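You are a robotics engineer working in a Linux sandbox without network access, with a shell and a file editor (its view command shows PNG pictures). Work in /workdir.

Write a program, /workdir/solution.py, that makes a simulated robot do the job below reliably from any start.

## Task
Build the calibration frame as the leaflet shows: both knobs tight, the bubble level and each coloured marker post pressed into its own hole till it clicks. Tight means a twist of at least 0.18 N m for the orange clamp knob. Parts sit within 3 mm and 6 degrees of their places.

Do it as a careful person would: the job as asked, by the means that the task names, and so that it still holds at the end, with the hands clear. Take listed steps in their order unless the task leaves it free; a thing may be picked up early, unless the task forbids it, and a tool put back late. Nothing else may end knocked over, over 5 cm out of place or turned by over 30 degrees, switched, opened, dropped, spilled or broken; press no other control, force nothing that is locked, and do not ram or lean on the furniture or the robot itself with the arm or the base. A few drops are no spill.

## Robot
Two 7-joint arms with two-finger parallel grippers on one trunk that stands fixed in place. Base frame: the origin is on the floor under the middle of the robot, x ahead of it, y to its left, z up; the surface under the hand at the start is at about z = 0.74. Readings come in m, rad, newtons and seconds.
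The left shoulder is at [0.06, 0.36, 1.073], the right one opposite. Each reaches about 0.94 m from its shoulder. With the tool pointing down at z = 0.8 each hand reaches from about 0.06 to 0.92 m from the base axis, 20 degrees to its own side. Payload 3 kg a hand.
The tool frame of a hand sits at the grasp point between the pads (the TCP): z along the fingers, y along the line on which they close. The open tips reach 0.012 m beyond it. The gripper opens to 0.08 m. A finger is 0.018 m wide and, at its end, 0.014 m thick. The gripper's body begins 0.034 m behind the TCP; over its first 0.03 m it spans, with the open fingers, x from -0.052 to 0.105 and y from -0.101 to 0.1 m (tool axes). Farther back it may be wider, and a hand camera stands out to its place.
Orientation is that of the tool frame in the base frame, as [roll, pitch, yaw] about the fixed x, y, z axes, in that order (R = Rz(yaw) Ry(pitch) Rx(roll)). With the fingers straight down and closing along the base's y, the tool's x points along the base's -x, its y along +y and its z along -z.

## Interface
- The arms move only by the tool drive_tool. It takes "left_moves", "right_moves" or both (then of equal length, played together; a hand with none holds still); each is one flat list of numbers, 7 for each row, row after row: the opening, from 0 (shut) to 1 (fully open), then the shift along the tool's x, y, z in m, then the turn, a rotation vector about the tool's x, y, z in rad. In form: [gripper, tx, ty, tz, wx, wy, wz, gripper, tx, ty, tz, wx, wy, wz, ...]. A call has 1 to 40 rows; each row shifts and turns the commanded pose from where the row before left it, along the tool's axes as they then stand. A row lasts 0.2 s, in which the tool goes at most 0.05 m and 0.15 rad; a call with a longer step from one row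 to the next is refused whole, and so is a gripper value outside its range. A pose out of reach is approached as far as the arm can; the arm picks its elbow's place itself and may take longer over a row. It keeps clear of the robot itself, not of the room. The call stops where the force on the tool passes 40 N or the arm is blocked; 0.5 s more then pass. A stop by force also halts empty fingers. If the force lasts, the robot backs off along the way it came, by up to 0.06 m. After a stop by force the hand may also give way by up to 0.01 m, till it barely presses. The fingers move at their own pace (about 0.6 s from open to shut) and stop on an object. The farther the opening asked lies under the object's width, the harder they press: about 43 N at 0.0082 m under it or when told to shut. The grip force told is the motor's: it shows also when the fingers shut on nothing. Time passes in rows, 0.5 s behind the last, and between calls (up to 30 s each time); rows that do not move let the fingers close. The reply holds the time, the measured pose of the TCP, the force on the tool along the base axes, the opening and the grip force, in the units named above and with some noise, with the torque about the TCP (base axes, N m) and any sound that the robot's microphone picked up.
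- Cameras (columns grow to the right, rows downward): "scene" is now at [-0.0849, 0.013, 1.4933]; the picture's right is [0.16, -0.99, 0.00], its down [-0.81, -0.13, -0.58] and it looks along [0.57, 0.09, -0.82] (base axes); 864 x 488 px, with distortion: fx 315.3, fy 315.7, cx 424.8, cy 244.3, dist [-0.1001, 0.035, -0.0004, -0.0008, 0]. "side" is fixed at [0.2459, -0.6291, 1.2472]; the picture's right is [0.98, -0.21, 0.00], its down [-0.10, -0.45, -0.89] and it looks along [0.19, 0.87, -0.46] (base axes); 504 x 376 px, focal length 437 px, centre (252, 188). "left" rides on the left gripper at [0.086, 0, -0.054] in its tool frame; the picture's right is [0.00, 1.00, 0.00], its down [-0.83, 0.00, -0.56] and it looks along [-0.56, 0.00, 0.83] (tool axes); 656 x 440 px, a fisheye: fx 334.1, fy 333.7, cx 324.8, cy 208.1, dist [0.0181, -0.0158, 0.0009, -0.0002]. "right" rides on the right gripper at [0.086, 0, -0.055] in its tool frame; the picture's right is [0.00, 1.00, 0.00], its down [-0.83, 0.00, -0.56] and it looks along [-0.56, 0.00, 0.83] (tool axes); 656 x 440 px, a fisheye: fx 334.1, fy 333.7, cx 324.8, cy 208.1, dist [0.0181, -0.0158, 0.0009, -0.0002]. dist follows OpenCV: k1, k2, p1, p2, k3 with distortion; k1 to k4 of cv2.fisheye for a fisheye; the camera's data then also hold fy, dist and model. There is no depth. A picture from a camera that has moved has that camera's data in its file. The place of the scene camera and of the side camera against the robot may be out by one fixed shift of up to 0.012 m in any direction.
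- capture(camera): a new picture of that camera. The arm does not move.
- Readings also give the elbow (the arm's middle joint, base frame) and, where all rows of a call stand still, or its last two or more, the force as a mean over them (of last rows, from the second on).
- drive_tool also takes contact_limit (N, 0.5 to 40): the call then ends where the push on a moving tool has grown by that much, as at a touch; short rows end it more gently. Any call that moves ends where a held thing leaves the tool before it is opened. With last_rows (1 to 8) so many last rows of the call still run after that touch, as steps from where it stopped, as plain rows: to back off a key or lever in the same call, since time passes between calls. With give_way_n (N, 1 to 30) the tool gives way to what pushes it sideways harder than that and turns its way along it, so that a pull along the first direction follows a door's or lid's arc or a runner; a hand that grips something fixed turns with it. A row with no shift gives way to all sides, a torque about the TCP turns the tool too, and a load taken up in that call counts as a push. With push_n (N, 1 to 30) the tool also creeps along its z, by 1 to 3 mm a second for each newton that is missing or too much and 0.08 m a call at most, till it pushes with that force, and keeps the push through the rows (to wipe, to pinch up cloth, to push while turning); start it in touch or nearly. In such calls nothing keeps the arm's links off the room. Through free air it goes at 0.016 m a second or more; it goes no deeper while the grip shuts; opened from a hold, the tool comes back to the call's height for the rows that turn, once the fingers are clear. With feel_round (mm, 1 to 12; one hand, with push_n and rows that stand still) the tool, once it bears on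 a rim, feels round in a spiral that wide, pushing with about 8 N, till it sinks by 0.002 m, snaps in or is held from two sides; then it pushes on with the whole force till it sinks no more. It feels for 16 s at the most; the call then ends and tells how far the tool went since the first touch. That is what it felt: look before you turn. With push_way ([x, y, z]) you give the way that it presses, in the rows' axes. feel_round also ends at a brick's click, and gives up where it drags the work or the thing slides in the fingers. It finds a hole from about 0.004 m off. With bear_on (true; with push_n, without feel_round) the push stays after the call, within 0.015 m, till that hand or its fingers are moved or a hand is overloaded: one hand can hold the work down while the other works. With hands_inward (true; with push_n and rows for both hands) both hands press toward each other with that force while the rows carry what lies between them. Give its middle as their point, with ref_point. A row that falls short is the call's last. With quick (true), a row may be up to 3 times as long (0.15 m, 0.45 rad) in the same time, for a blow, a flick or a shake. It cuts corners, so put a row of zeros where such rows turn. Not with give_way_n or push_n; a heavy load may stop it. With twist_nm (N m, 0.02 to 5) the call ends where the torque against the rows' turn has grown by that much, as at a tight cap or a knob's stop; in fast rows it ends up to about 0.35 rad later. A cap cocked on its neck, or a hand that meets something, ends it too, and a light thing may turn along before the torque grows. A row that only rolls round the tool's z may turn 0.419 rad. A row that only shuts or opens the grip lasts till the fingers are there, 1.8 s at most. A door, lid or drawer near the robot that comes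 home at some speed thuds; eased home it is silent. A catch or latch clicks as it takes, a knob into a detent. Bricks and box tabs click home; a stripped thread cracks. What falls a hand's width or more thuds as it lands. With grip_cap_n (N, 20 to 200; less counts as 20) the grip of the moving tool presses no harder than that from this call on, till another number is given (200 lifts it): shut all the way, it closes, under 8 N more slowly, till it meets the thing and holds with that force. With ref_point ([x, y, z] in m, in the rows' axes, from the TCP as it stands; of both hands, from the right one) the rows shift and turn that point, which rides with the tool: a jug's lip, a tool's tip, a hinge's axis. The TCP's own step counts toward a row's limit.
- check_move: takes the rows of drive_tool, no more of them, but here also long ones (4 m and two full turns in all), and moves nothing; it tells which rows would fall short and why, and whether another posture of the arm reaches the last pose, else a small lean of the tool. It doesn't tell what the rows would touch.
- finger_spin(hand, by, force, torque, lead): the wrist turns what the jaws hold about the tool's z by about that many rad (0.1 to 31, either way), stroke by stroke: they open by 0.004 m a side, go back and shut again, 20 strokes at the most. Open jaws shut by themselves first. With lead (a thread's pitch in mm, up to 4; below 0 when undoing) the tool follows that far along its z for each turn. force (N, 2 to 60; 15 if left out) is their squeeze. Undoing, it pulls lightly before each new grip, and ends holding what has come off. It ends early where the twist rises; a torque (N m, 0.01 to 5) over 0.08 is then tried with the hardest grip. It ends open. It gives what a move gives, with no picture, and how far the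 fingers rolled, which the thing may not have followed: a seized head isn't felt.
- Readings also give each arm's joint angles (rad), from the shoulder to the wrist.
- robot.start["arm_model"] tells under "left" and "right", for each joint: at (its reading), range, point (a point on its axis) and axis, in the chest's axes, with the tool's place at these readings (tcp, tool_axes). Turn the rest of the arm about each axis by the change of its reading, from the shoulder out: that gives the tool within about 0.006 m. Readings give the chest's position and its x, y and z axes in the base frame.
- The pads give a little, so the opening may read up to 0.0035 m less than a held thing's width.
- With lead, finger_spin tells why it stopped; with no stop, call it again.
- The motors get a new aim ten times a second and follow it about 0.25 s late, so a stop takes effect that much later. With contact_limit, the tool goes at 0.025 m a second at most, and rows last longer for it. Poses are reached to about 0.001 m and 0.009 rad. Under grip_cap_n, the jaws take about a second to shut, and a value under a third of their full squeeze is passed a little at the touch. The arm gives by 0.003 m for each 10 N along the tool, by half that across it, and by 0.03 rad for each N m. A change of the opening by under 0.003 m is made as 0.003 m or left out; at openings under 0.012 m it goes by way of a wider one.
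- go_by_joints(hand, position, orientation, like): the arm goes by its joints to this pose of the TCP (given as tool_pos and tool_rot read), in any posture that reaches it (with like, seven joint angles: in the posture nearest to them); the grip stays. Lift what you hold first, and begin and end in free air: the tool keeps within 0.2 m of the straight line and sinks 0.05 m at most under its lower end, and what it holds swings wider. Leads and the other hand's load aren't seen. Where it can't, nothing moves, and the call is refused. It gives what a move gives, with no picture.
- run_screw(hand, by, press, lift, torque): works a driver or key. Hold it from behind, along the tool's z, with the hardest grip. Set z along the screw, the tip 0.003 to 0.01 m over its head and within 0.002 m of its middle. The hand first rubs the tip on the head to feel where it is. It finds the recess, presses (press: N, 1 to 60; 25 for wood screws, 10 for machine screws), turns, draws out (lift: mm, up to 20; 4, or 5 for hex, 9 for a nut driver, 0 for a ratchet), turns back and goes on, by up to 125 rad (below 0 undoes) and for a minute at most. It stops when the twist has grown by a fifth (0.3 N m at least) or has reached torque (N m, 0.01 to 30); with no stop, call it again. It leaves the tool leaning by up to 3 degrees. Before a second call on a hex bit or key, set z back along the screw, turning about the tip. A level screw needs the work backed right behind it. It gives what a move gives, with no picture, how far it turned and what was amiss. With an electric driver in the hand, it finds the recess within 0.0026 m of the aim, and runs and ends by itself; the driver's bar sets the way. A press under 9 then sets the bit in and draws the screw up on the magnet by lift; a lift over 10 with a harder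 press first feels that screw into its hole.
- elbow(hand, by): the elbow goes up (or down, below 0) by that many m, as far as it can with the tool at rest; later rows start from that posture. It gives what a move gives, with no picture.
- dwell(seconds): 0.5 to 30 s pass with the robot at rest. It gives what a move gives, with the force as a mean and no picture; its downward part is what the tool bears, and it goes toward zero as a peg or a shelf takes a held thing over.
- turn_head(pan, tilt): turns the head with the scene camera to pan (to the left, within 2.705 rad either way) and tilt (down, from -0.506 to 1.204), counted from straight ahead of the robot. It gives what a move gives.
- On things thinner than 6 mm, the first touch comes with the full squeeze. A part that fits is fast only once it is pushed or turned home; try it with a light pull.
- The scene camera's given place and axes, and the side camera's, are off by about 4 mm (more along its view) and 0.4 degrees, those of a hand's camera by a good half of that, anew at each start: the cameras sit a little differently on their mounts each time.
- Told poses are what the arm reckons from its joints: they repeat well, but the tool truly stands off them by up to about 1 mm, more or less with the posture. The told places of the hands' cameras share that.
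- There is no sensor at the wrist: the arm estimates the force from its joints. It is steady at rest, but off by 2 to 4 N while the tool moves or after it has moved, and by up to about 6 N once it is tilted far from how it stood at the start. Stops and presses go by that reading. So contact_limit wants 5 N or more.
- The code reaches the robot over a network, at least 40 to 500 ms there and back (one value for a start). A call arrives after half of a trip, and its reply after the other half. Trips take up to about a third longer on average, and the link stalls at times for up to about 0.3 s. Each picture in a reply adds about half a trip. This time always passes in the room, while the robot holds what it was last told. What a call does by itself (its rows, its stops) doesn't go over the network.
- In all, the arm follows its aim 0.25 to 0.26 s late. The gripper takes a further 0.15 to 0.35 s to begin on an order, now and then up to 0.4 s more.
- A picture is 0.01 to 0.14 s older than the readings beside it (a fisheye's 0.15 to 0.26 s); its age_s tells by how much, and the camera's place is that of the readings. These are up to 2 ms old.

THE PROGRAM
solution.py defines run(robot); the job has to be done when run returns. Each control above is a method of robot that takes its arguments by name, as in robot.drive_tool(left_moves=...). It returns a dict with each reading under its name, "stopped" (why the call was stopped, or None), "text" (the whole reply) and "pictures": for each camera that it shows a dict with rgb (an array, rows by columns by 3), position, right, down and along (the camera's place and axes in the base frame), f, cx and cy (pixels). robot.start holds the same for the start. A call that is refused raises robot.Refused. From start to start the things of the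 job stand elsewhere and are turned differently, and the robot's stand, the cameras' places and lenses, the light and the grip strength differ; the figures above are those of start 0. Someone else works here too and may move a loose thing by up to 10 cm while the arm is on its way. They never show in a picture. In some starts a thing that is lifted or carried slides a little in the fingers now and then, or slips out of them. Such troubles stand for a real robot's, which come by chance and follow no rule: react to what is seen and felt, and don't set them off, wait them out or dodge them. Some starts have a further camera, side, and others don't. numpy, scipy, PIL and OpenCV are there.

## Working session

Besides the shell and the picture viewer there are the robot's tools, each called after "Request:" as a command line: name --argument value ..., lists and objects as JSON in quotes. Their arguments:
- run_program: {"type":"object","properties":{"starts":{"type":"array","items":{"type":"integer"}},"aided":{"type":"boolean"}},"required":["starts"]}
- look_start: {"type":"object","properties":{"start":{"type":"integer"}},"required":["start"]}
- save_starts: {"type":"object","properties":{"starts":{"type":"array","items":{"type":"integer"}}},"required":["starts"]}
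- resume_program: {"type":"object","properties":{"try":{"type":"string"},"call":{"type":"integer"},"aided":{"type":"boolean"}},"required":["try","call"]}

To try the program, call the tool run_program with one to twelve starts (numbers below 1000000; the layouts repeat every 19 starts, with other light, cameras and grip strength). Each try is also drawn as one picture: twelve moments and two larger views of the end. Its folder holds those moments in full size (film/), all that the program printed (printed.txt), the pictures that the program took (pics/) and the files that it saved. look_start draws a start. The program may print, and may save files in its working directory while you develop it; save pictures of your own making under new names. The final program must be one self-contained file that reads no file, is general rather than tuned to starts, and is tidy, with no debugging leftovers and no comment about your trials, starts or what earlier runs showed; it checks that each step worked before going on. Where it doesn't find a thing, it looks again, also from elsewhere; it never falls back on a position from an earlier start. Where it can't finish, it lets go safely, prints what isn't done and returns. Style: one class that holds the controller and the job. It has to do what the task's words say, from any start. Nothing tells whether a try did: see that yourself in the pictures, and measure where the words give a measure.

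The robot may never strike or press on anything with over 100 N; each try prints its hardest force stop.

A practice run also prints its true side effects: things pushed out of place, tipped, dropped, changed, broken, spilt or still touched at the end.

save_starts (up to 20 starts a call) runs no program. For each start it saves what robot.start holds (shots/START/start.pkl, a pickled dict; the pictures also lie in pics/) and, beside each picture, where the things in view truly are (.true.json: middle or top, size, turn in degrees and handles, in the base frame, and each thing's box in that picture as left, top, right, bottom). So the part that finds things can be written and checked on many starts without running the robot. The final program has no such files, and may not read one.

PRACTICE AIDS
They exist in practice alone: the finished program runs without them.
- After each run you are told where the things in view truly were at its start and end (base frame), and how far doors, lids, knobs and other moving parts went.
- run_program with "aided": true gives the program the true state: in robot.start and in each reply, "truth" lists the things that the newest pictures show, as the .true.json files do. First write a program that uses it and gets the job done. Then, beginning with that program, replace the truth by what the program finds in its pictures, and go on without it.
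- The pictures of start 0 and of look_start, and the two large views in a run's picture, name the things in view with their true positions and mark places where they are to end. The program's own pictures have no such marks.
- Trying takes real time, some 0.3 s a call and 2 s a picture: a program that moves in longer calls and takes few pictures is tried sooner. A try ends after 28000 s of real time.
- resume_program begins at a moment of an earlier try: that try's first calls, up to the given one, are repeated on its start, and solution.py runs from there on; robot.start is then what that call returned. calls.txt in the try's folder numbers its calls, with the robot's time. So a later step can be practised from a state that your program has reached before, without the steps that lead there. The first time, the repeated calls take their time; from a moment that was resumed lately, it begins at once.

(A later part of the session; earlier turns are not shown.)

```bash
cd /workdir; cat dev/b_vision.py
```

```text
# ---------------------------------------------------------------- pictures

SURE, FOUND, EXPECTED = 0.68, 0.48, 0.27

# What falls off across the edge of a thing of this colour.
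EDGES = {
    "bright": lambda r, g, b, level: np.maximum.reduce([r, g, b]) * (3 * level + 0.06),
    "black": lambda r, g, b, level: -level,
    "dark": lambda r, g, b, level: -np.sqrt(level),
    "grey": lambda r, g, b, level: 2 * (b - r),
    "white": lambda r, g, b, level: 2 * (b - r) + 1.5 * np.minimum(level, 0.3),
    "red": lambda r, g, b, level: 2 * (r - g),
    "orange": lambda r, g, b, level: 2 * (r - b),
    "wood": lambda r, g, b, level: 2 * (r - b),
    "yellow": lambda r, g, b, level: -6 * b,
    "lime": lambda r, g, b, level: 2 * (g - b),
    "green": lambda r, g, b, level: 3 * (g - r),
    "blue": lambda r, g, b, level: 2 * (b - r)}

# From 0 to 1, how much a tone looks like this colour.
COLOURS = {
    "table": lambda r, g, b, level: ramp(abs(b - r + 0.045) + abs(g - 1 / 3), 0.125, 0.09) * ramp(level, 0.12, 0.25),
    "black": lambda r, g, b, level: ramp(level, 0.2, 0.08),
    "dark": lambda r, g, b, level: ramp(level, 0.42, 0.24),
    "grey": lambda r, g, b, level: (ramp(b - r, 0.035, 0.08) * ramp(b, 0.65, 0.55) * ramp(g, 0.38, 0.34)
                                    * ramp(level, 0.08, 0.2)),
    "white": lambda *tone: np.maximum(COLOURS["grey"](*tone), 0.65 * COLOURS["table"](*tone)),
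    "red": lambda r, g, b, level: ramp(r - g, 0.25, 0.45) * ramp(g, 0.22, 0.17),
    "orange": lambda r, g, b, level: (ramp(r - g, 0.12, 0.24) * ramp(g, 0.32, 0.29) * ramp(g, 0.13, 0.18)
                                      * ramp(level, 0.03, 0.07)),
    "wood": lambda r, g, b, level: ramp(r - b, 0.12, 0.2) * ramp(abs(g - 0.335), 0.06, 0.035),
    "yellow": lambda r, g, b, level: ramp(g - b, 0.15, 0.28) * ramp(r - g, 0, 0.05) * ramp(g, 0.355, 0.385),
    "lime": lambda r, g, b, level: (ramp(g - r, 0.02, 0.1) * ramp(r - b, -0.02, 0.04)
                                    * ramp(level + 2 * np.maximum(g - r - 0.1, 0), 0.25, 0.45)),
    "green": lambda r, g, b, level: ramp(g - r, 0.15, 0.3) * ramp(g - b, 0.08, 0.2) * ramp(r, 0.3, 0.25),
    "blue": lambda r, g, b, level: ramp(b - g, 0.18, 0.35)}


def project(view, points):
    """Pixels of base-frame points in a fisheye view."""
    local = (points - view.eye[:3, 3]) @ view.eye[:3, :3]
    radius = norm(local[..., :2]) + 1e-12
    angle = np.arctan2(radius, local[..., 2])
    bent = angle * np.polyval(view.lens, np.minimum(angle * angle, 2))
    return local[..., :2] * (bent / radius)[..., None] * view.focal + view.middle


def rays_of(view, pixels):
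    offset = (pixels - view.middle) / view.focal
    bent = angle = norm(offset) + 1e-12
    for _ in range(4):
        angle = bent / np.polyval(view.lens, angle * angle)
    rays = np.concatenate([offset * (np.sin(angle) / bent)[..., None], np.cos(angle)[..., None]], -1)
    return rays @ view.eye[:3, :3].T


def sample(image, pixels, how=cv2.INTER_LINEAR):
    places = pixels.astype(np.float32).reshape(len(pixels), -1, 2)
    return cv2.remap(image, places, None, how).reshape(pixels.shape[:-1] + image.shape[2:])


def tones(view, pixels, how=cv2.INTER_LINEAR):
    """The shares of red, green and blue and the brightness at the pixels, told against the table top."""
    light = np.maximum(np.moveaxis(sample(view.light, pixels, how), -1, 0), 0)
    level = (light[0] + light[1] + light[2]) / 3
    return *((light + 0.02) / (3 * level + 0.06)), level


def free_pixels(view, blockers):
    """1 where the view reaches the table's level past the blockers, else 0."""
    rows, columns = view.size
    pixels = np.stack(np.meshgrid(np.arange(0, columns, 4), np.arange(0, rows, 4)), -1) + 1.5
    eye, rays = view.eye[:3, 3], rays_of(view, pixels)
    points = eye + rays * ((TABLE - eye[2]) / np.minimum(rays[..., 2], -0.05))[..., None]
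    free = ~hidden(points, eye, blockers, 0.002) & (norm(pixels - view.middle) < 1.02 * view.focal[0])
    return cv2.resize(free.astype(np.float32), (columns, rows), interpolation=cv2.INTER_NEAREST)


def table_colour(pixels):
    """The commonest colour among the brighter pixels."""
    pixels = pixels[pixels.mean(1) >= 0.25 * np.percentile(pixels.mean(1), 90)] + 1e-4
    tint = np.log(pixels[:, ::2] / pixels[:, 1:2])
    middle = np.median(tint, 0)
    for reach in (0.25, 0.15, 0.1):
        gaps = norm(tint - middle)
        near = gaps <= max(reach, gaps.min())
        middle = np.median(tint[near], 0)
    return np.median(pixels[near], 0)


def eye_of(picture):
    return pose(picture["position"], np.stack([picture[key] for key in ("right", "down", "along")], 1))


def make_view(picture, fix, blockers, table=None):
    """A hand camera's picture with its geometry and with its colours told against the table top."""
    view = SimpleNamespace(eye=eye_of(picture) @ fix, blockers=blockers, size=picture["rgb"].shape[:2],
                           focal=np.array([picture["f"], picture["fy"]]), lens=[*picture["dist"][::-1], 1.0],
                           middle=np.array([picture["cx"], picture["cy"]]) - 0.5)
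    view.free = free_pixels(view, view.blockers)
    light = cv2.GaussianBlur((picture["rgb"].astype(np.float32) / 255) ** 2.2, (0, 0), 0.7)
    view.table = table_colour(light[::4, ::4][view.free[::4, ::4] > 0]) if table is None else table
    view.light = light / view.table
    return view


def solids_of(poses, left_out=None):
    return [(frame, SHAPES[name].solids) for name, frame in without(poses, left_out).items()]


def masked(views, poses):
    """The views without the pixels that these things cover."""
    return [changed(view, free=view.free * free_pixels(view, solids_of(poses))) for view in views]


# ---------------------------------------------------------------- searching by colour

def shown(views, probe, frames, blockers=()):
    """The share of a probe's visible points that look as they should, for each of the frames."""
    count, heights = probe.points.shape[:2]
    points = carry(frames, probe.points.reshape(-1, 3)).reshape(-1, count, heights, 3)
    total = weight = 0
    for view in views:
        pixels = project(view, points)
        if probe.test == "step":
            value = ramp(EDGES[probe.colour](*tones(view, pixels)) @ (1, -1), 0.03, 0.09)
        else:
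            value = COLOURS[probe.colour](*tones(view, pixels)).min(-1)
        free = (sample(view.free, pixels) * ~hidden(points, view.eye[:3, 3], blockers, 0.001)).min(-1)
        total = total + (free * (1 - value if probe.test == "lacks" else value)).sum(-1)
        weight = weight + free.sum(-1)
    return (total + (0.06 if probe.test == "lacks" else 0.03) * count) / (weight + 0.12 * count)


def likeness(views, name, frames, others=None):
    """From 0 to 1, how well the part's colours match the pictures at each of the frames."""
    blockers = solids_of(others or {}, name)
    body, second, *rest = (shown(views, probe, frames, blockers) for probe in SHAPES[name].probes)
    if name in ARMS:
        rings, on_its_back = 0.4 * np.mean(rest[1:], 0), frames[:, 2, 2] < -0.5
        return np.sqrt(body * rest[0]) * second * np.where(on_its_back, 0.75 - rings, 0.6 + rings)
    return body * np.prod([second, *rest], 0) ** (1 / (1 + len(rest)))


def poses_of(states, rest):
    """Poses from rows of x, y, z, yaw, pitch and roll."""
    frames = flat(*states[:, :3].T)
    frames[:, :3, :3] = Rotation.from_euler("ZYX", states[:, 3:]).as_matrix()
    return frames @ rest


def search(views, name, cells, perched=False):
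    """The likeliest poses of a thing over these cells: at rest on the table, or perched on something."""
    shape, found = SHAPES[name], []
    key = shape.probes[0]._replace(points=shape.probes[0].points[:1])
    size = norm(np.ptp(cloud(name), axis=0))
    pitch = np.clip(size / 20, 0.005, 0.015)
    yaws = np.arange(0, 2 * np.pi, min(3 * pitch / size, 0.26))
    if name in KNOBS or name == "level":
        yaws = np.zeros(1)
    elif name in LEAFLETS:
        yaws = np.linspace(-0.7, 0.7, 15)
    turn = 2 * pitch / size
    steps = grid((0, -pitch, pitch), (0, -pitch, pitch), [0], (0, -turn, turn) if len(yaws) > 1 else [0], [0], [0])
    turns, rises, scales = grid(yaws, [0], [0]), np.zeros(1), (1, 0.7, 0.5, 0.3, 0.15)
    if perched:
        steps = np.random.default_rng(0).normal(size=(200, 6)) * (np.arange(200) > 0)[:, None]
        steps *= (pitch / 2, pitch / 2, pitch / 2, turn * (len(yaws) > 1), turn, 0.2 * (name not in POSTS))
        turns, rises, scales = grid(yaws, (0, -0.25, 0.25), [0]), 0.008 * np.arange(5), np.geomspace(1, 0.15, 10)
    for rest in shape.rests + [SAME] * (perched and name in POSTS):
        anchor = carry(rest, key.points[0, 0])
        rest, spots = moved(rest, -anchor), np.vstack([cells + (anchor[2] + rise) * EZ for rise in rises])
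        heat = np.concatenate([shown(views, key, flat(*part.T) @ rest) for part in np.array_split(spots, 4 * len(rises))])
        seeds = spots[np.argsort(-heat)[:np.count_nonzero(heat > 0.3)]]
        seeds = seeds[np.sort(np.unique(np.round(seeds / pitch), axis=0, return_index=True)[1])[:500]]
        if not len(seeds):
            continue
        states = np.c_[np.repeat(seeds, len(turns), 0), np.tile(turns, (len(seeds), 1))]
        some = views[::1 + (len(states) * len(views) > 40000)]
        scores = np.concatenate([likeness(some, name, poses_of(states[first:first + 8000], rest))
                                 for first in range(0, len(states), 8000)])
        for _ in range(6):
            state = states[scores.argmax()]
            scores[(norm(states[:, :2] - state[:2]) < 3 * pitch) & (np.abs(wrap(states[:, 3] - state[3])) < 0.5)] = -1
            for scale in scales:
                tries = state + scale * steps
                values = likeness(views, name, poses_of(tries, rest))
                state = tries[values.argmax()]
            found.append((values.max(), poses_of(state[None], rest)[0]))
    return [frame for _, frame in sorted(found, key=lambda entry: -entry[0])[:3]]


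# ---------------------------------------------------------------- fitting edges

def silhouette(solid, eye):
    """The outline of one solid as seen from the eye, all in the frame of its part."""
    sight, half, marks = eye - solid.centre, solid.half, []
    if solid.kind == "ball":
        axis, slant = unit(sight), min(half[0] / norm(sight), 1)
        across = unit(np.cross(axis, np.eye(3)[np.abs(axis).argmin()]))
        ring = spokes(36) @ np.stack([across, np.cross(axis, across), axis])
        outward = ring * np.sqrt(1 - slant ** 2) + axis * slant
        return [Mark(solid.colour, solid.centre + half[0] * outward, np.cross(axis, ring), outward)]
    if solid.kind == "rod":
        facing = np.arctan2(sight[1], sight[0])
        wide = np.arccos(min(half[0] / (norm(sight[:2]) + 1e-9), 1))
        for end in (-1, 1):
            limits = (wide, 2 * np.pi - wide) if end * sight[2] > half[2] else (-wide, wide)
            ring = spokes(int(np.ptp(limits) * 5) + 1, *np.add(limits, facing))
            rim = circle(solid.colour, solid.centre + end * half[2] * EZ, half[0], ring)
            marks.append(rim._replace(outward=unit(ring + end * EZ)))
            if wide > 0.3:
                outward = spokes(1, facing + end * wide, facing + end * wide)[0]
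                middle = solid.centre + half[0] * outward
                marks.append(line(solid.colour, middle - half[2] * EZ, middle + half[2] * EZ, outward))
        return marks
    for axis, signs in product(range(3), product((-1, 1), repeat=2)):
        others = [axis - 1, axis - 2]
        if (sight[others] * signs > half[others]).sum() == 1:
            outward = np.zeros(3)
            outward[others] = signs
            middle, reach = solid.centre + outward * half, np.eye(3)[axis] * (half - 0.002)
            marks.append(line(solid.colour, middle - reach, middle + reach, unit(outward)))
    return marks


def visible_edges(name, eye):
    """The marks and outlines of a part that its own body neither hides nor backs."""
    shape, marks = SHAPES[name], []
    for mark in shape.marks:
        if name in LEAFLETS or eye[2] > mark.points[0, 2]:
            above = [solid for solid in shape.solids if solid.centre[2] - solid.half[2] > mark.points[0, 2] - 1e-6]
            marks.append((mark, ~hidden(mark.points, eye, [(SAME, above if name == "corner" else [])])))
    for solid in shape.solids:
        for mark in silhouette(solid, eye) if solid.colour else []:
            keep = np.ones(len(mark.points), bool)
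            for other in shape.solids:
                near, far = span(other, eye, mark.points - eye, 0.0008)
                contrasts = other.kind == "ball" and solid.colour != "white"
                keep &= (near >= far) | (other is solid) | (contrasts & (near > 1))
            marks.append((mark, keep))
    return [Mark(mark.colour, *(part[keep] for part in mark[1:])) for mark, keep in marks if keep.any()]


def find_edges(view, name, frame, reach, blockers):
    """Pairs each visible edge point of the part with the strongest step across it in the picture.

    Each row holds the point, its gap from the step in pixels, how that gap grows as the point
    moves, the step's strength and the number of its colour.
    """
    rows, steps = [np.zeros((0, 9))], np.arange(-reach - 2, reach + 2.01, 0.5)
    for mark in visible_edges(name, carry(inverse(frame), view.eye[:3, 3])):
        points = carry(frame, mark.points)
        pixels, *shifted = project(view, points + 1e-4 * np.eye(4, 3, -1)[:, None])
        flow = np.stack([(other - pixels) / 1e-4 for other in shifted], -1)
        along, outward = ((flow @ (ways @ frame[:3, :3].T)[..., None])[..., 0] for ways in mark[2:])
        normals = unit(along)[:, ::-1] * (1, -1)
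        normals *= np.sign((normals * outward).sum(1, keepdims=True))
        across = pixels[:, None] + steps[:, None] * normals[:, None]
        profile = EDGES[mark.colour](*tones(view, across, cv2.INTER_CUBIC))
        slope = -2 * gaussian_filter1d(profile, 1.5, axis=1, order=1)[:, 3:-3]
        best = (slope * (1 - 0.4 * (steps[3:-3] / reach) ** 2))[:, 1:-1].argmax(1) + 1
        before, top, after = (slope[np.arange(len(best)), best + k] for k in (-1, 0, 1))
        peak = np.clip(0.25 * (before - after) / np.minimum(before - 2 * top + after, -1e-9), -1, 1)
        strength = 0.7 * ramp(top, 0.008, 0.05) if mark.colour in ("grey", "white") else ramp(top, 0.008, 0.1)
        inside = (pixels > 4).all(1) & (pixels < np.array(view.size[::-1]) - 5).all(1)
        inside &= norm(pixels - view.middle) < 1.02 * view.focal[0]
        rows.append(np.c_[points, -steps[3:-3][best] - peak, (normals[:, None] @ flow)[:, 0], strength,
                          np.full(len(best), list(EDGES).index(mark.colour))][inside])
    rows = np.vstack(rows)
    return rows[~hidden(rows[:, :3], view.eye[:3, 3], view.blockers + blockers)]


def motion_slopes(edges, centre):
    """How the edges' gaps grow with a shift of their part and with a turn of it about the centre."""
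    return np.hstack([edges[:, 4:7], np.cross(edges[:, :3] - centre, edges[:, 4:7])])


def solve(edges, slopes, state, slack, reach):
    """One robust least-squares step; each colour's edges may also lie a little in or out."""
    kinds = edges[:, 8:] == np.unique(edges[:, 8])
    gaps, slopes = edges[:, 3] - slopes @ state, np.hstack([slopes, kinds])
    values, prior = np.r_[state, np.zeros(kinds.shape[1])], np.eye(slopes.shape[1]) / 0.4 ** 2
    prior[:len(state), :len(state)] = np.linalg.inv(slack)
    for scale in np.geomspace(reach, max(0.5, reach / 6), 6):
        weighted = slopes.T * edges[:, 7] / (1 + ((gaps + slopes @ values) / scale) ** 2)
        values = np.linalg.solve(weighted @ slopes + prior, -weighted @ gaps)
    return values[:len(state)], (np.abs(gaps + slopes @ values) < 1.2) & (edges[:, 7] > 0.15)


def displaced(frame, centre, state):
    return pose(centre + state[:3], state[3:]) @ pose(-centre) @ frame


def spread(shifts, turns, axes=SAME[:3, :3]):
    """The covariance of a pose that may shift and turn by so much along and about the axes."""
    both = np.kron(np.eye(2), axes)
    return both @ np.diag(np.square([*shifts, *turns])) @ both.T


RESTING = spread((0.004, 0.004, 0.0002), (0.002, 0.002, 0.08))
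PERCHED = spread([0.004] * 3, [0.08] * 3)


def align(views, parts, others, slack=RESTING, centre=None, reaches=(10, 5, 3, 2)):
    """Moves the parts as one onto their edges; gives how well these match, up to 1, and the new poses."""
    if centre is None:
        centre = np.mean([carry(frame, middle_of(name)) for name, frame in parts.items()], 0)
    state, good, poses = np.zeros(6), [False], parts
    for reach in reaches:
        edges = np.vstack([find_edges(view, name, frame, reach, solids_of(others | poses, name))
                           for view in views for name, frame in poses.items()])
        if len(edges) < 12:
            break
        state, good = solve(edges, motion_slopes(edges, centre + state[:3]), state, slack, reach)
        poses = {name: displaced(frame, centre, state) for name, frame in parts.items()}
    return 0.4 + 0.6 * ramp(np.mean(good), 0.1, 0.7), poses


def fit(views, parts, others, trust=0.0, **options):
    """Aligns the parts; gives a score up to 1 and their new poses. Edges alone can score as much as the trust."""
    match, poses = align(views, parts, others, **options)
    colours = max(likeness(views, name, frame[None], others | poses)[0] for name, frame in poses.items())
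    return match * (trust + (1 - trust) * colours), poses


def held_fit(views, name, start, slack, centre):
    """The score and pose of a part in the fingers, which may show in front of them."""
    match, poses = align(views, {name: start}, {}, slack, centre, (7, 4, 2, 2))
    whole = [changed(view, free=np.ones_like(view.free)) for view in views]
    shares = [shown(whole, probe, poses[name][None], views[0].blockers)[0]
              for probe in SHAPES[name].probes if probe.test == "has"]
    return match ** 2 * (0.2 + 0.8 * np.mean(shares)), poses[name]


def play_of(name, tool, play=None):
    """How far a held part may be off: by play across and along the fingers and in pitch about the pads."""
    usual = (0.0006, 0.0006, 0.04 if by_ball(name) else 0.008) if name in POSTS else (0.0008, 0.0015, 0.03)
    across, along, pitch = play or usual
    return spread((across, 0.0005, along), (0.005, pitch, 0.005), tool[:3, :3])


def find_held(views, name, tool, expected, slack):
    """Looks for a held part that may have slid down in the pads or swung down about them."""
    pad = carry(tool, PAD)
    lever = np.cross(EZ, carry(expected, middle_of(name)) - pad) @ tool[:3, 1]
    swings = (0, 0.06, 0.12) if name in ARMS else np.arange(0, 1.1, 0.15) if abs(lever) > 0.008 else [0]
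    fits = []
    for slide, swing in product(0.004 * np.arange(8 if name in POSTS and is_upright(expected) else 3), swings):
        start = displaced(expected, pad, np.r_[-slide * EZ, np.sign(lever) * swing * tool[:3, 1]])
        score, frame = held_fit(views, name, start, slack, pad)
        fits.append((score - 10 * min(slide, 0.008) - 0.05 * swing, frame))
    return max(fits, key=lambda entry: entry[0])


def best_fit(views, name, starts, others, **options):
    """The score and pose of the best among the fits from these starts."""
    fits = [fit(views, {name: start}, others, **options) for start in starts]
    score, poses = max(fits, key=lambda entry: entry[0], default=(0, {}))
    return score, poses.get(name)


def find(views, name, cells, others, perched=False, least=FOUND):
    """The pose of a thing over these cells, clear of the others, or None."""
    alike = {other: frame for other, frame in others.items() if SHAPES[other].probes[0].colour == SHAPES[name].probes[0].colour
             or other in LEAFLETS}
    starts = search(masked(views, alike if perched else others), name, cells, perched)
    score, frame = best_fit(views, name, starts, others, slack=PERCHED if perched else RESTING)
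    return frame if score > least else None


def calibrate(views, poses):
    """The error of a hand camera's mount that makes its views agree on the hand's pads and on the resting parts."""
    names = list(poses)
    centres = [carry(poses[name], middle_of(name)) for name in names]
    slack = np.kron(np.eye(len(names) + 1), RESTING)
    slack[:6, :6] = spread((0.002, 0.002, 0.004), [0.005] * 3)
    state, eyes = np.zeros(len(slack)), [view.eye for view in views]
    for reach in (22, 12, 6, 4, 2, 2):
        found, slopes = [], []
        for view in views:
            pads = find_edges(changed(view, blockers=[]), "pads", view.tool @ DOWN, reach, [])
            for k, name in enumerate([None, *names] if reach < 10 else [None]):
                own, edges = slice(6 * k, 6 * k + 6), pads
                if name:
                    frame = displaced(poses[name], centres[k - 1], state[own])
                    edges = find_edges(view, name, frame, reach, solids_of(poses, name))
                rows = np.zeros((len(edges), len(state)))
                rows[:, own] = motion_slopes(edges, centres[k - 1])
                rows[:, :6] = -motion_slopes(edges, view.eye[:3, 3]) @ np.kron(np.eye(2), view.eye[:3, :3])
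                found.append(edges)
                slopes.append(rows)
        state, _ = solve(np.vstack(found), np.vstack(slopes), state, slack, reach)
        for view, eye in zip(views, eyes):
            view.eye = eye @ pose(state[:3], state[3:6])
    return pose(state[:3], state[3:6])


# ---------------------------------------------------------------- the table top

CELL, ORIGIN, EXTENT = 0.005, np.array([0.15, -0.85]), (200, 340)
CELLS = np.c_[ORIGIN + CELL * grid(*map(np.arange, EXTENT)), np.full(np.prod(EXTENT), TABLE)]


def bare_share(views):
    """For each cell, the share of the views that show bare table there; NaN where none shows it."""
    total = weight = 0
    for view in views:
        pixels = project(view, CELLS.reshape(*EXTENT, 3))
        free = sample(view.free, pixels)
        total, weight = total + free * COLOURS["table"](*tones(view, pixels)), weight + free
    return total / np.where(weight > 0.5, weight, np.nan)


def opened(mask, size):
    return cv2.morphologyEx(mask.astype(np.uint8), cv2.MORPH_OPEN, np.ones((size, size)))


def table_depth(views):
    """How far each cell lies inside the table's outline."""
    contours, _ = cv2.findContours(opened(bare_share(views) > 0.7, 5), cv2.RETR_EXTERNAL, cv2.CHAIN_APPROX_SIMPLE)
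    top = np.zeros(EXTENT, np.uint8)
    if contours:
        cv2.fillConvexPoly(top, cv2.convexHull(max(contours, key=cv2.contourArea)), 1)
    return CELL * distance_transform_edt(top)


def cell_of(points, pitch=CELL):
    index = np.rint((points[..., :2] - ORIGIN) / pitch).astype(int)
    return tuple(np.clip(index[..., axis], 0, round(EXTENT[axis] * CELL / pitch) - 1) for axis in (0, 1))


def distances(poses, above=0.0):
    """For each cell, how far it is from whatever of these things stands higher than so much."""
    empty = np.ones(EXTENT, bool)
    empty[0, 0] = False
    for name, frame in poses.items():
        points = carry(frame, cloud(name))
        empty[cell_of(points[points[:, 2] > TABLE + above])] = False
    return CELL * distance_transform_edt(empty)


def seated_fit(views, name, seat, others):
    """The score and pose of a part on its seat; a knob may still be up on its thread."""
    slack, start = RESTING, seat
    if name in KNOBS:
        slack, start = spread((0.0007, 0.0007, 0.005), [0.005] * 3), moved(seat, THREAD / 2 * EZ)
    score, frame = best_fit(views, name, [start], others, slack=slack, reaches=(7, 4, 2))
    return score * (norm(carry(frame, middle_of(name)) - carry(start, middle_of(name))) < 0.007), frame


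def find_corner(views, cells, others, placed):
    """The pose of the corner piece, or None. Once arms cover it, they lead the way to it."""
    clear, arms, fits = masked(views, others), [arm for arm in ARMS if arm in placed], [(FOUND, None)]
    starts = search(clear, "corner", cells)
    starts += [frame @ inverse(seat_of(arm)) for arm in arms for frame in search(clear, arm, cells) if is_upright(frame)]
    for start in starts:
        score, frame = best_fit(views, "corner", [start], others | assembled(start, placed))
        whole = others | assembled(frame, placed)
        if score > EXPECTED / 2:
            fits.append((score + sum(seated_fit(views, arm, whole[arm], whole)[0] for arm in arms), frame))
    return max(fits, key=lambda entry: entry[0])[1]


def take_stock(views, placed):
    """Everything the views show: the things' poses, which placed parts are on their seats, the table and clutter."""
    poses, depth = {}, table_depth(views)
    cells = CELLS[(depth.ravel() > 0) & (CELLS[:, 0] < 1.0) & (CELLS[:, 1] > -0.62)]
    scene = SimpleNamespace(poses=poses, fitted=[], depth=depth)

    def note(name, frame):
        if frame is not None:
            poses[name] = frame

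    back = CELLS[np.abs(CELLS[:, 0] - 0.8) < 0.22]
    for name in LEAFLETS:
        note(name, find(views, name, back, poses))
        if name in poses:
            back = back[norm(back - poses[name][:3, 3]) > 0.35]
            x, y, _ = carry(inverse(poses[name] @ inverse(SHAPES[name].rests[0])), cells).T
            cells = cells[(x < 0) | (np.abs(y) > 0.22)]
    note("rack", find(views, "rack", cells, poses))
    for perched, least in ((False, SURE), (False, FOUND), (True, FOUND), (True, FOUND)):
        if "corner" not in poses:
            note("corner", find_corner(views, cells, poses, placed))
        if "corner" not in poses and perched:
            note("corner", find(views, "corner", cells, poses, perched))
        for name in [name for name in PARTS if (name in placed or name in KNOBS) and name not in scene.fitted]:
            if "corner" in poses and KNOBS.get(name, base_of(name)) in ("corner", *scene.fitted):
                expected = assembled(poses["corner"], placed) | poses
                score, frame = seated_fit(views, name, poses[base_of(name)] @ seat_of(name), expected)
                if score > EXPECTED:
                    poses[name] = frame
                    scene.fitted.append(name)
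        for name in POSTS:
            if name not in poses and "rack" in poses:
                holes = [poses["rack"] @ pose((x, 0, RACK_TOP - PIN)) for x in RACK_HOLES]
                score, frame = best_fit(views, name, holes, poses, reaches=(4, 2))
                note(name, frame if score > EXPECTED else None)
        for name in PARTS:
            note(name, None if name in poses else find(views, name, cells, poses, perched, least))
        if {"corner", *PARTS} <= set(poses):
            break
    strange = (bare_share(masked(views, poses)) < 0.3) & (depth > 0.02) & (distances(poses) > 0.025)
    scene.clutter = opened(strange, 3)
    return scene
```

```bash
cd /workdir; cat dev/c_plan.py
```

```text
# ---------------------------------------------------------------- grips

Grip = namedtuple("Grip", "tools width opening fits cost upright", defaults=[True])
Plan = namedtuple("Plan", "cost picker grip pick placer place")

SPINS = np.arange(24) * np.pi / 12
TILTS = (0.0, 0.26, -0.26, 0.52, -0.44, 0.78)
STROKE_SPINS = 4
PLAY, WIDEST = 0.014, 0.08
NO_PLAN = Plan(np.inf, None, None, None, None, None)


def low_tools(x, floor, yaws, tilt):
    """Tool poses that pinch above x with the fingertips at the floor's height."""
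    height = floor + 0.004 * np.cos(tilt) + 0.009 * abs(np.sin(tilt))
    return flat(x, 0, height, yaws) @ DOWN @ pose(turn=tilt * EY) @ pose(-0.008 * EZ)


def lying_grips(name):
    """A lying post is handed over by its collar. Its ball, ends and pin serve to lay it elsewhere."""
    length, level = POSTS[name][2], inverse(SHAPES[name].rests[0])
    places = [(0.0145, 0, 0.0146, play, TILTS, cost) for play, cost in ((PLAY, 0), (0.008, 1))]
    places += [(length - BALL, off, 2 * BALL, PLAY, TILTS, 1) for off in (0, -0.4, 0.4)]
    places += [(length / 2, np.pi / 2, length, min(PLAY, WIDEST - length), TILTS, 1.5)] * (length < WIDEST - 0.008)
    places += [(-0.001, off, 0.0056, 0.009, TILTS[:5], 4) for off in (0, -0.25, 0.25)]
    return [Grip(level @ low_tools(x, 0.0015, [yaw + flip], tilt), width, width + play,
                 x == 0.0145 and flip == tilt == 0, cost + abs(tilt), False)
            for x, yaw, width, play, tilts, cost in places for flip in (0, np.pi) for tilt in tilts]


def upright_grips(name):
    """An upright post is held by its stem under the ball, or by the ball if the stem is too short."""
    ball_height = POSTS[name][2] - BALL
    height, width, tilts = ball_height - 0.021, 0.008, TILTS[:5]
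    if by_ball(name):
        height, width, tilts = ball_height, 2 * BALL, TILTS[:1]
    return [Grip(flat(0, 0, height, SPINS) @ DOWN @ pose(turn=tilt * EY) @ pose(-0.0035 * EZ),
                 width, 2 * BALL + PLAY, True, 4 * abs(tilt)) for tilt in tilts]


def fallen_grips(name):
    """An arm on its side or back is taken far from its holes, where the other hand will take it over."""
    *sides, back = SHAPES[name].rests[1:]
    thick = BAR_TOP - PLATE if name == "long arm" else BAR_TOP
    holds = [(rest, low_tools(0.168, 0.005, [yaw], np.cos(yaw) * tilt), thick, 1 + tilt)
             for rest, yaw, tilt in product(sides, (0, np.pi), (0, 0.26, 0.52))]
    holds += [(back, low_tools(x, 0.002, [yaw], tilt), 2 * BAR_HALF, 2 - tilt + (x < 0.1))
              for x, yaw, tilt in product((0.04, 0.125, 0.168), (0, np.pi), (0.35, -0.2))]
    return [Grip(inverse(rest) @ moved(tools, carry(rest, (BAR_TOP - width / 2) * EZ) * EY),
                 width, width + PLAY, False, cost, False) for rest, tools, width, cost in holds]


@lru_cache(None)
def grips_of(name, upright=True):
    """The ways to hold a part; a grip's tool poses, in the part's frame, differ by spins of a round part."""
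    if name in POSTS:
        return upright_grips(name) if upright else lying_grips(name)
    if name == "corner":
        return [Grip(low_tools(0, PLATE + 0.0018, [yaw], tilt), 0.037, 0.037 + PLAY, True, 8 * abs(tilt))
                for yaw in (-np.pi / 4, 3 * np.pi / 4) for tilt in TILTS[:4]]
    if name in ARMS and not upright:
        return fallen_grips(name)
    if name in ARMS:
        return [Grip(low_tools(x, PLATE + 0.0018, [yaw], tilt), 0.026, 0.026 + PLAY, x < 0.09 and tilt < 0.6, 3 * abs(tilt))
                for x in (0.078, 0.125, ARMS[name][0] - 0.035) for yaw in (0, np.pi) for tilt in TILTS]
    floor, width = (0.0135, 0.026) if name == "level" else (0.0025, WHEEL)
    return [Grip(low_tools(0, 0.0025 if tilt else floor, SPINS, tilt), width, width + PLAY, tilt == 0, abs(tilt))
            for tilt in TILTS]


# ---------------------------------------------------------------- reach and clearance

FINE = 0.0025
CLUTTER_HEIGHT = 0.08
ON_SITE = 0.012
SHOULDERS = {hand: np.array([0.06, 0.36 * SIDE[hand], 1.073]) for hand in HANDS}
PARKED = {hand: pose((0.3, 0.55 * SIDE[hand], 1.1)) @ DOWN for hand in HANDS}


def posture(hand, tools):
    """For tool poses: the distance from shoulder to wrist, the last joint's twist and the tool's heading."""
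    along = tools[..., :3, 2]
    arm = tools[..., :3, 3] - 0.207 * along - SHOULDERS[hand]
    outward = arm * (1, 1, 0)
    outward = unit(outward - along * (outward * along).sum(-1, keepdims=True))
    twist = np.arctan2(*(-(outward * tools[..., :3, axis]).sum(-1) for axis in (1, 0)))
    twist = wrap(twist + SIDE[hand] * np.pi / 4)
    return norm(arm - 0.088 * outward), twist, twist + np.arctan2(arm[..., 1], arm[..., 0])


@lru_cache(None)
def hand_cloud(opening):
    fingers = [skin(solid, 0.007) for solid in finger_solids(opening)]
    return np.vstack(fingers + [skin(solid, 0.02, 0.003) for solid in PALM + CAMERA])


def relief(scene, left_out=()):
    """Two height maps of what stands on the table: with a narrow and with a wide margin."""
    heights = np.kron(scene.clutter, np.full((2, 2), CLUTTER_HEIGHT)).astype(np.float32)
    for name, frame in scene.poses.items():
        if name not in left_out:
            points = carry(frame, cloud(name))
            np.maximum.at(heights, cell_of(points, FINE), (points[:, 2] - TABLE).astype(np.float32))
    return [TABLE + cv2.dilate(heights + np.float32(above) * (heights > 0), cv2.getStructuringElement(shape, (size, size)))
            for shape, size, above in ((cv2.MORPH_RECT, 3, 0.001), (cv2.MORPH_ELLIPSE, 11, 0.006))]


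def intrusion(heights, frames, points):
    """How deep the points of each frame reach into the height map."""
    points = carry(frames, points)
    return (heights[cell_of(points, FINE)] - points[..., 2]).max(-1)


def effort(scene, maps, hand, tools, opening, watched=None):
    """What speaks against each tool pose; infinite where the hand can't get there."""
    stretch, twist, _ = posture(hand, tools)
    cost = 2 * ramp(stretch, 0.66, 0.708) + (twist / 2.6) ** 4 + ramp(-SIDE[hand] * tools[:, 1, 3], 0, 0.3)
    cost[(np.abs(stretch - 0.504) > 0.204) | (np.abs(twist) > 2.6)] = np.inf
    for heights, penalty in zip(maps, (np.inf, 1.5)):
        possible = np.flatnonzero(np.isfinite(cost))
        cost[possible[intrusion(heights, tools[possible], hand_cloud(opening)) > 0]] += penalty
    if watched is not None:
        sight = watched + np.linspace(0.1, 1, 20)[:, None, None] * (carry(tools, (0.086, 0, -0.075)) - watched)
        cost += (maps[1][cell_of(sight, FINE)] > sight[..., 2]).any(0)
    for tried_hand, tried in scene.failures:
        if tried_hand == hand:
            cost += 3 * ((norm(tools[:, :3, 3] - tried[:3, 3]) < 0.02) & (norm(tools[:, :3, 0] - tried[:3, 0]) < 0.4))
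    return cost


def best_tool(scene, maps, hand, name, frame, grip, sweep=0):
    """The cost and the best spin of a grip on a part at this pose, with room to turn by so many spins."""
    watched = carry(frame, 0.02 * EZ if name in POSTS else middle_of(name) + 0.01 * EZ)
    costs = effort(scene, maps, hand, frame @ grip.tools, grip.opening, watched)
    costs = np.mean([np.roll(costs, k) for k in range(sweep + 1)], 0)
    return costs.min(), grip.tools[costs.argmin()]


# ---------------------------------------------------------------- plans

def cheapest(plans):
    return min([NO_PLAN, *plans], key=lambda plan: plan.cost)


def picks_of(scene, name, fitting=False):
    """The feasible ways to take a part from where it is, as (cost, hand, grip, tool)."""
    frame, maps = scene.poses[name], relief(scene, [name])
    for grip, hand in product(grips_of(name, is_upright(frame)), HANDS):
        if grip.fits or not fitting:
            cost, tool = best_tool(scene, maps, hand, name, frame, grip)
            if np.isfinite(cost):
                yield cost + grip.cost, hand, grip, tool


def turns_over(name, grip):
    """Whether a part held like this can be passed to the other hand."""
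    return name in ARMS or grip.fits and (not grip.upright or grip.cost == 0)


def plan_carry(scene, name, picks, goal, left_out=(), sweep=0):
    """The best way to bring a part to the goal; a post changes hands if it has to stand up or lie down."""
    maps, plans = relief(scene, [name, *left_out]), []
    for pick_cost, picker, grip, pick in picks:
        placer, final = picker, grip
        if is_upright(goal) != grip.upright:
            placer, final = OTHER[picker], grips_of(name, not grip.upright)[0]
        if final is grip or turns_over(name, grip):
            cost, place = best_tool(scene, maps, placer, name, goal, final, sweep)
            plans.append(Plan(pick_cost + cost, picker, grip, pick, placer, place))
    return cheapest(plans)


def plan_meeting(scene, name, tools):
    """A pose for a part at which the hands, with these tool poses in its frame, lean towards each other."""
    left, right = (tools[hand][:3, 2] for hand in HANDS)
    across, up, maps = unit(right - left), -unit(left + right), relief(scene, [name])
    places = grid(np.arange(0.42, 0.68, 0.03), np.arange(-0.15, 0.25, 0.03), TABLE + np.arange(0.09, 0.24, 0.02))
    frames = flat(*places.T) @ pose(turn=np.stack([np.cross(across, up), across, up])) @ pose(-middle_of(name) * EX)
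    costs = 12 * places[:, 2] + 6 * ramp(scene.depth[cell_of(places)], 0.15, 0.03) + 2 * np.abs(places[:, 1])
    costs += 1.5 * ramp(distances(without(scene.poses, name))[cell_of(places)], 0.07, 0)
    costs += sum(effort(scene, maps, hand, moved(frames @ tools[hand], -0.015 * EZ), 0.04) for hand in HANDS)
    costs[intrusion(maps[1], frames, cloud(name, 0.02)) > -0.015] = np.inf
    if np.isinf(costs.min()):
        raise RuntimeError(f"there is no room to pass the {name} from hand to hand")
    return frames[costs.argmin()]


def plan_fit(scene, name, picks=None):
    """The best way to bring a part straight to its seat."""
    picks = picks_of(scene, name, fitting=True) if picks is None else picks
    seat = scene.poses[base_of(name)] @ seat_of(name)
    return plan_carry(scene, name, picks, seat, ("corner", KNOBS.get(name)), STROKE_SPINS * (name in KNOBS))


def with_pose(scene, poses):
    return changed(scene, poses=scene.poses | poses)


def best_apart(states, costs, count, apart):
    """The cheapest (x, y, yaw) states that are not close to each other."""
    for _ in range(count):
        if np.isfinite(costs.min()):
            state = states[costs.argmin()]
            near = norm(states[:, :2] - state[:2]) + 0.15 * np.abs(wrap(states[:, 2] - state[2])) < apart
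            yield costs.min(), state
            costs = np.where(near, np.inf, costs)


def room_on(scene, poses, rim=0.02):
    """For each cell, how far it is from these things, from clutter and from the table's rim."""
    return np.minimum.reduce([distances(poses), scene.depth - rim, CELL * distance_transform_edt(scene.clutter == 0)])


def plan_aside(scene, name, picks, rest):
    """A free place on the table from which a part can be fitted, and the way to lay it there."""
    whole = assembled(scene.site)
    others = without(scene.poses, name)
    room = np.minimum(room_on(scene, others), distances(whole))
    states = grid(np.arange(0.3, 0.85, 0.02), np.arange(-0.5, 0.6, 0.02), SPINS[::3 if name in (*ARMS, *POSTS) else 24])
    frames = flat(states[:, 0], states[:, 1], TABLE, states[:, 2]) @ rest
    free, middles = room[cell_of(carry(frames, cloud(name, 0.03)))].min(1), carry(frames, middle_of(name))
    tall = distances(others | whole, 0.05)[cell_of(middles)]
    costs = np.where(free < 0.025, np.inf, 3 * ramp(free, 0.06, 0.025) + 2 * ramp(tall, 0.13, 0.05) + strain(middles))
    costs += 2 * norm(middles - scene.poses[name][:3, 3])
    options, built = [(NO_PLAN, None)], {part: whole[part] for part in ("corner", *PARTS[:PARTS.index(name)])}
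    for cost, (x, y, yaw) in best_apart(states, costs, 24, 0.07):
        spot = flat(x, y, TABLE, yaw) @ rest
        plan = plan_carry(scene, name, picks, spot)
        if np.isfinite(plan.cost):
            onward = min(plan_fit(with_pose(scene, built | {name: spot}), name).cost, 20)
            options.append((plan._replace(cost=cost + plan.cost + onward), spot))
    return min(options, key=lambda option: option[0].cost)


def plan_drag(scene, name):
    """How shut fingertips, bearing on a part, can draw it out into the open: (cost, hand, tool, shift)."""
    points, maps, shifts = carry(scene.poses[name], cloud(name)), relief(scene, [name]), 0.04 * spokes(24)
    passed = points + np.linspace(0.2, 1, 5)[:, None, None, None] * shifts[:, None]
    room = room_on(scene, without(scene.poses, name))[cell_of(passed)]
    shift = shifts[np.sqrt(np.clip(room, 0, 0.1)).mean((0, 2)).argmax()]
    spots = CELLS[distances({name: scene.poses[name]}).ravel() < 0.006]
    tools = flat(spots[:, :1], spots[:, 1:2], TABLE + 0.012, SPINS[::2]).reshape(-1, 4, 4) @ DOWN
    tops = intrusion(relief(scene, without(scene.poses, name))[0], tools, grid([0], (-0.006, 0, 0.006), [0.012]))
    tools, options = moved(tools, tops[:, None] * EZ)[tops > 0.4 * tops.max()], []
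    for hand in HANDS:
        costs = sum(effort(scene, maps, hand, moved(tools, share * shift), 0) for share in (0, 0.5, 1))
        costs += 100 * norm(tools[:, :2, 3] - points.mean(0)[:2]) - 200 * tools[:, 2, 3]
        options.append((costs.min(), hand, tools[costs.argmin()], shift))
    return min(options, key=lambda option: option[0])


def strain(points):
    """How hard it is for the farther of the two hands to get to the points."""
    farther = np.max([norm((points - shoulder)[..., :2]) for shoulder in SHOULDERS.values()], 0)
    return np.square(ramp(farther, 0.62, 1.02)) * 4


def plan_tightening(scene):
    """One hand holds the long arm's end while the other turns the knobs: (cost, holder, hold, tools by knob)."""
    options, arm = [(np.inf, None, None, None)], scene.poses["long arm"]
    holds = np.vstack([low_tools(0.228, PLATE + 0.0018, [yaw], tilt)
                       for yaw, tilt in ((0, 0.44), (0, 0.7), (np.pi, -0.26), (np.pi, -0.44), (0, -0.44), (np.pi, 0.7))])
    maps, share = relief(scene, ("corner", *ARMS, *KNOBS)), np.linspace(0, 1, 20)[:, None]
    for holder in HANDS:
        turner = OTHER[holder]
        turns = {knob: best_tool(scene, maps, turner, knob, scene.poses[knob], grips_of(knob)[0], STROKE_SPINS)
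                 for knob in KNOBS}
        lanes = cKDTree(np.vstack([(1 - share) * scene.poses[knob][:2, 3] + share * end[:2] for knob in KNOBS
                                   for end in (SHOULDERS[turner], PARKED[turner][:2, 3])]))
        for hold, cost in zip(holds, effort(scene, maps, holder, arm @ holds, 2 * BAR_HALF + PLAY)):
            forearm = (1 - share) * carry(arm @ hold, -0.22 * EZ) + share * SHOULDERS[holder]
            gap = min(lanes.query(carry(arm @ hold, hand_cloud(0.04))[::3, :2])[0].min() - 0.12,
                      lanes.query(forearm[:, :2])[0].min() - 0.17)
            if gap > 0:
                cost += 2 * ramp(gap, 0.02, 0) + sum(turn[0] for turn in turns.values())
                options.append((cost, holder, hold, {knob: turn[1] for knob, turn in turns.items()}))
    return min(options, key=lambda option: option[0])


@lru_cache(None)
def footprint(name):
    """Points in the corner's frame that must be clear of this part before it is its turn."""
    earlier = assembled(SAME, [arm for arm in ARMS if PARTS.index(arm) < PARTS.index(name)])
    points = [carry(frame, cloud(part, 0.02)) for part, frame in earlier.items()]
    jaws = grid((0.07, 0.085, 0.228), (-0.04, -0.027, 0.027, 0.04), [0])
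    points += [carry(earlier[arm], jaws[jaws[:, 0] < ARMS[arm][0]]) for arm in ARMS if arm in earlier]
    return np.unique(np.round(np.vstack(points) * (1, 1, 0), 3), axis=0)


def in_the_way(scene, name, sites, margin):
    """Whether a loose part lies where the frame is to be, for each of these poses of the corner."""
    return distances({name: scene.poses[name]})[cell_of(carry(sites, footprint(name)))].min(-1) < margin


def site_cost(scene, site):
    """What it takes to build the frame with the corner at this pose, step by step."""
    cost, whole = 0.0, assembled(site)
    gone = {name: pose((2, 2, TABLE)) for name in PARTS if in_the_way(scene, name, site, 0.018)}
    if gap_between(site, scene.poses["corner"]) > ON_SITE:
        cost += plan_carry(with_pose(scene, gone), "corner", picks_of(scene, "corner"), site).cost
    scene = with_pose(scene, gone | {"corner": site})
    for name in PARTS:
        if np.isinf(cost):
            break
        step = plan_fit(scene, name).cost
        if np.isinf(step):
            step = plan_fit(scene, name, [(4, hand, grips_of(name)[0], None) for hand in HANDS]).cost
            if name not in gone:
                step += 6 * (name in POSTS and is_upright(scene.poses[name])) + 6 * (not any(picks_of(scene, name)))
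        scene = with_pose(scene, {name: whole[name]})
        cost += step + (plan_tightening(scene)[0] if name == "second knob" else 0)
    return cost


def plan_site(scene):
    """Where to put the corner piece so that the frame can be built with the least trouble."""
    corner = scene.poses["corner"]
    states = np.vstack([[*corner[:2, 3], yaw_of(corner)], grid(np.arange(0.32, 0.8, 0.015), np.arange(-0.15, 0.45, 0.015), SPINS)])
    sites = flat(states[:, 0], states[:, 1], TABLE, states[:, 2])
    fixed = {name: frame for name, frame in scene.poses.items() if name in (*LEAFLETS, "rack")}
    room = room_on(scene, fixed, 0.01)
    work = carry(sites, np.array([frame[:3, 3] for name, frame in assembled(SAME).items() if name not in ARMS]))
    costs = strain(work).sum(1) / 2 + ramp(distances(scene.poses, 0.07)[cell_of(work)], 0.13, 0.06).sum(1)
    costs += 3 * ramp(np.abs(np.cos(states[:, 2])), 0.6, 1) + 3 * norm(states[:, :2] - corner[:2, 3])
    costs[room[cell_of(carry(sites, footprint("level")))].min(1) < 0.02] = np.inf
    keep = np.isfinite(costs)
    for name in PARTS:
        costs[keep] += 4 * in_the_way(scene, name, sites[keep], 0.018)
    costs[0] -= 1
    best = (np.inf, None)
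    for rank, (_, (x, y, yaw)) in enumerate(best_apart(states, costs, 60, 0.045)):
        if rank >= 12 and np.isfinite(best[0]):
            break
        site = flat(x, y, TABLE, yaw)
        best = min(best, (site_cost(scene, site) + 3 * norm(site[:3, 3] - corner[:3, 3]), site), key=lambda entry: entry[0])
    return best
```

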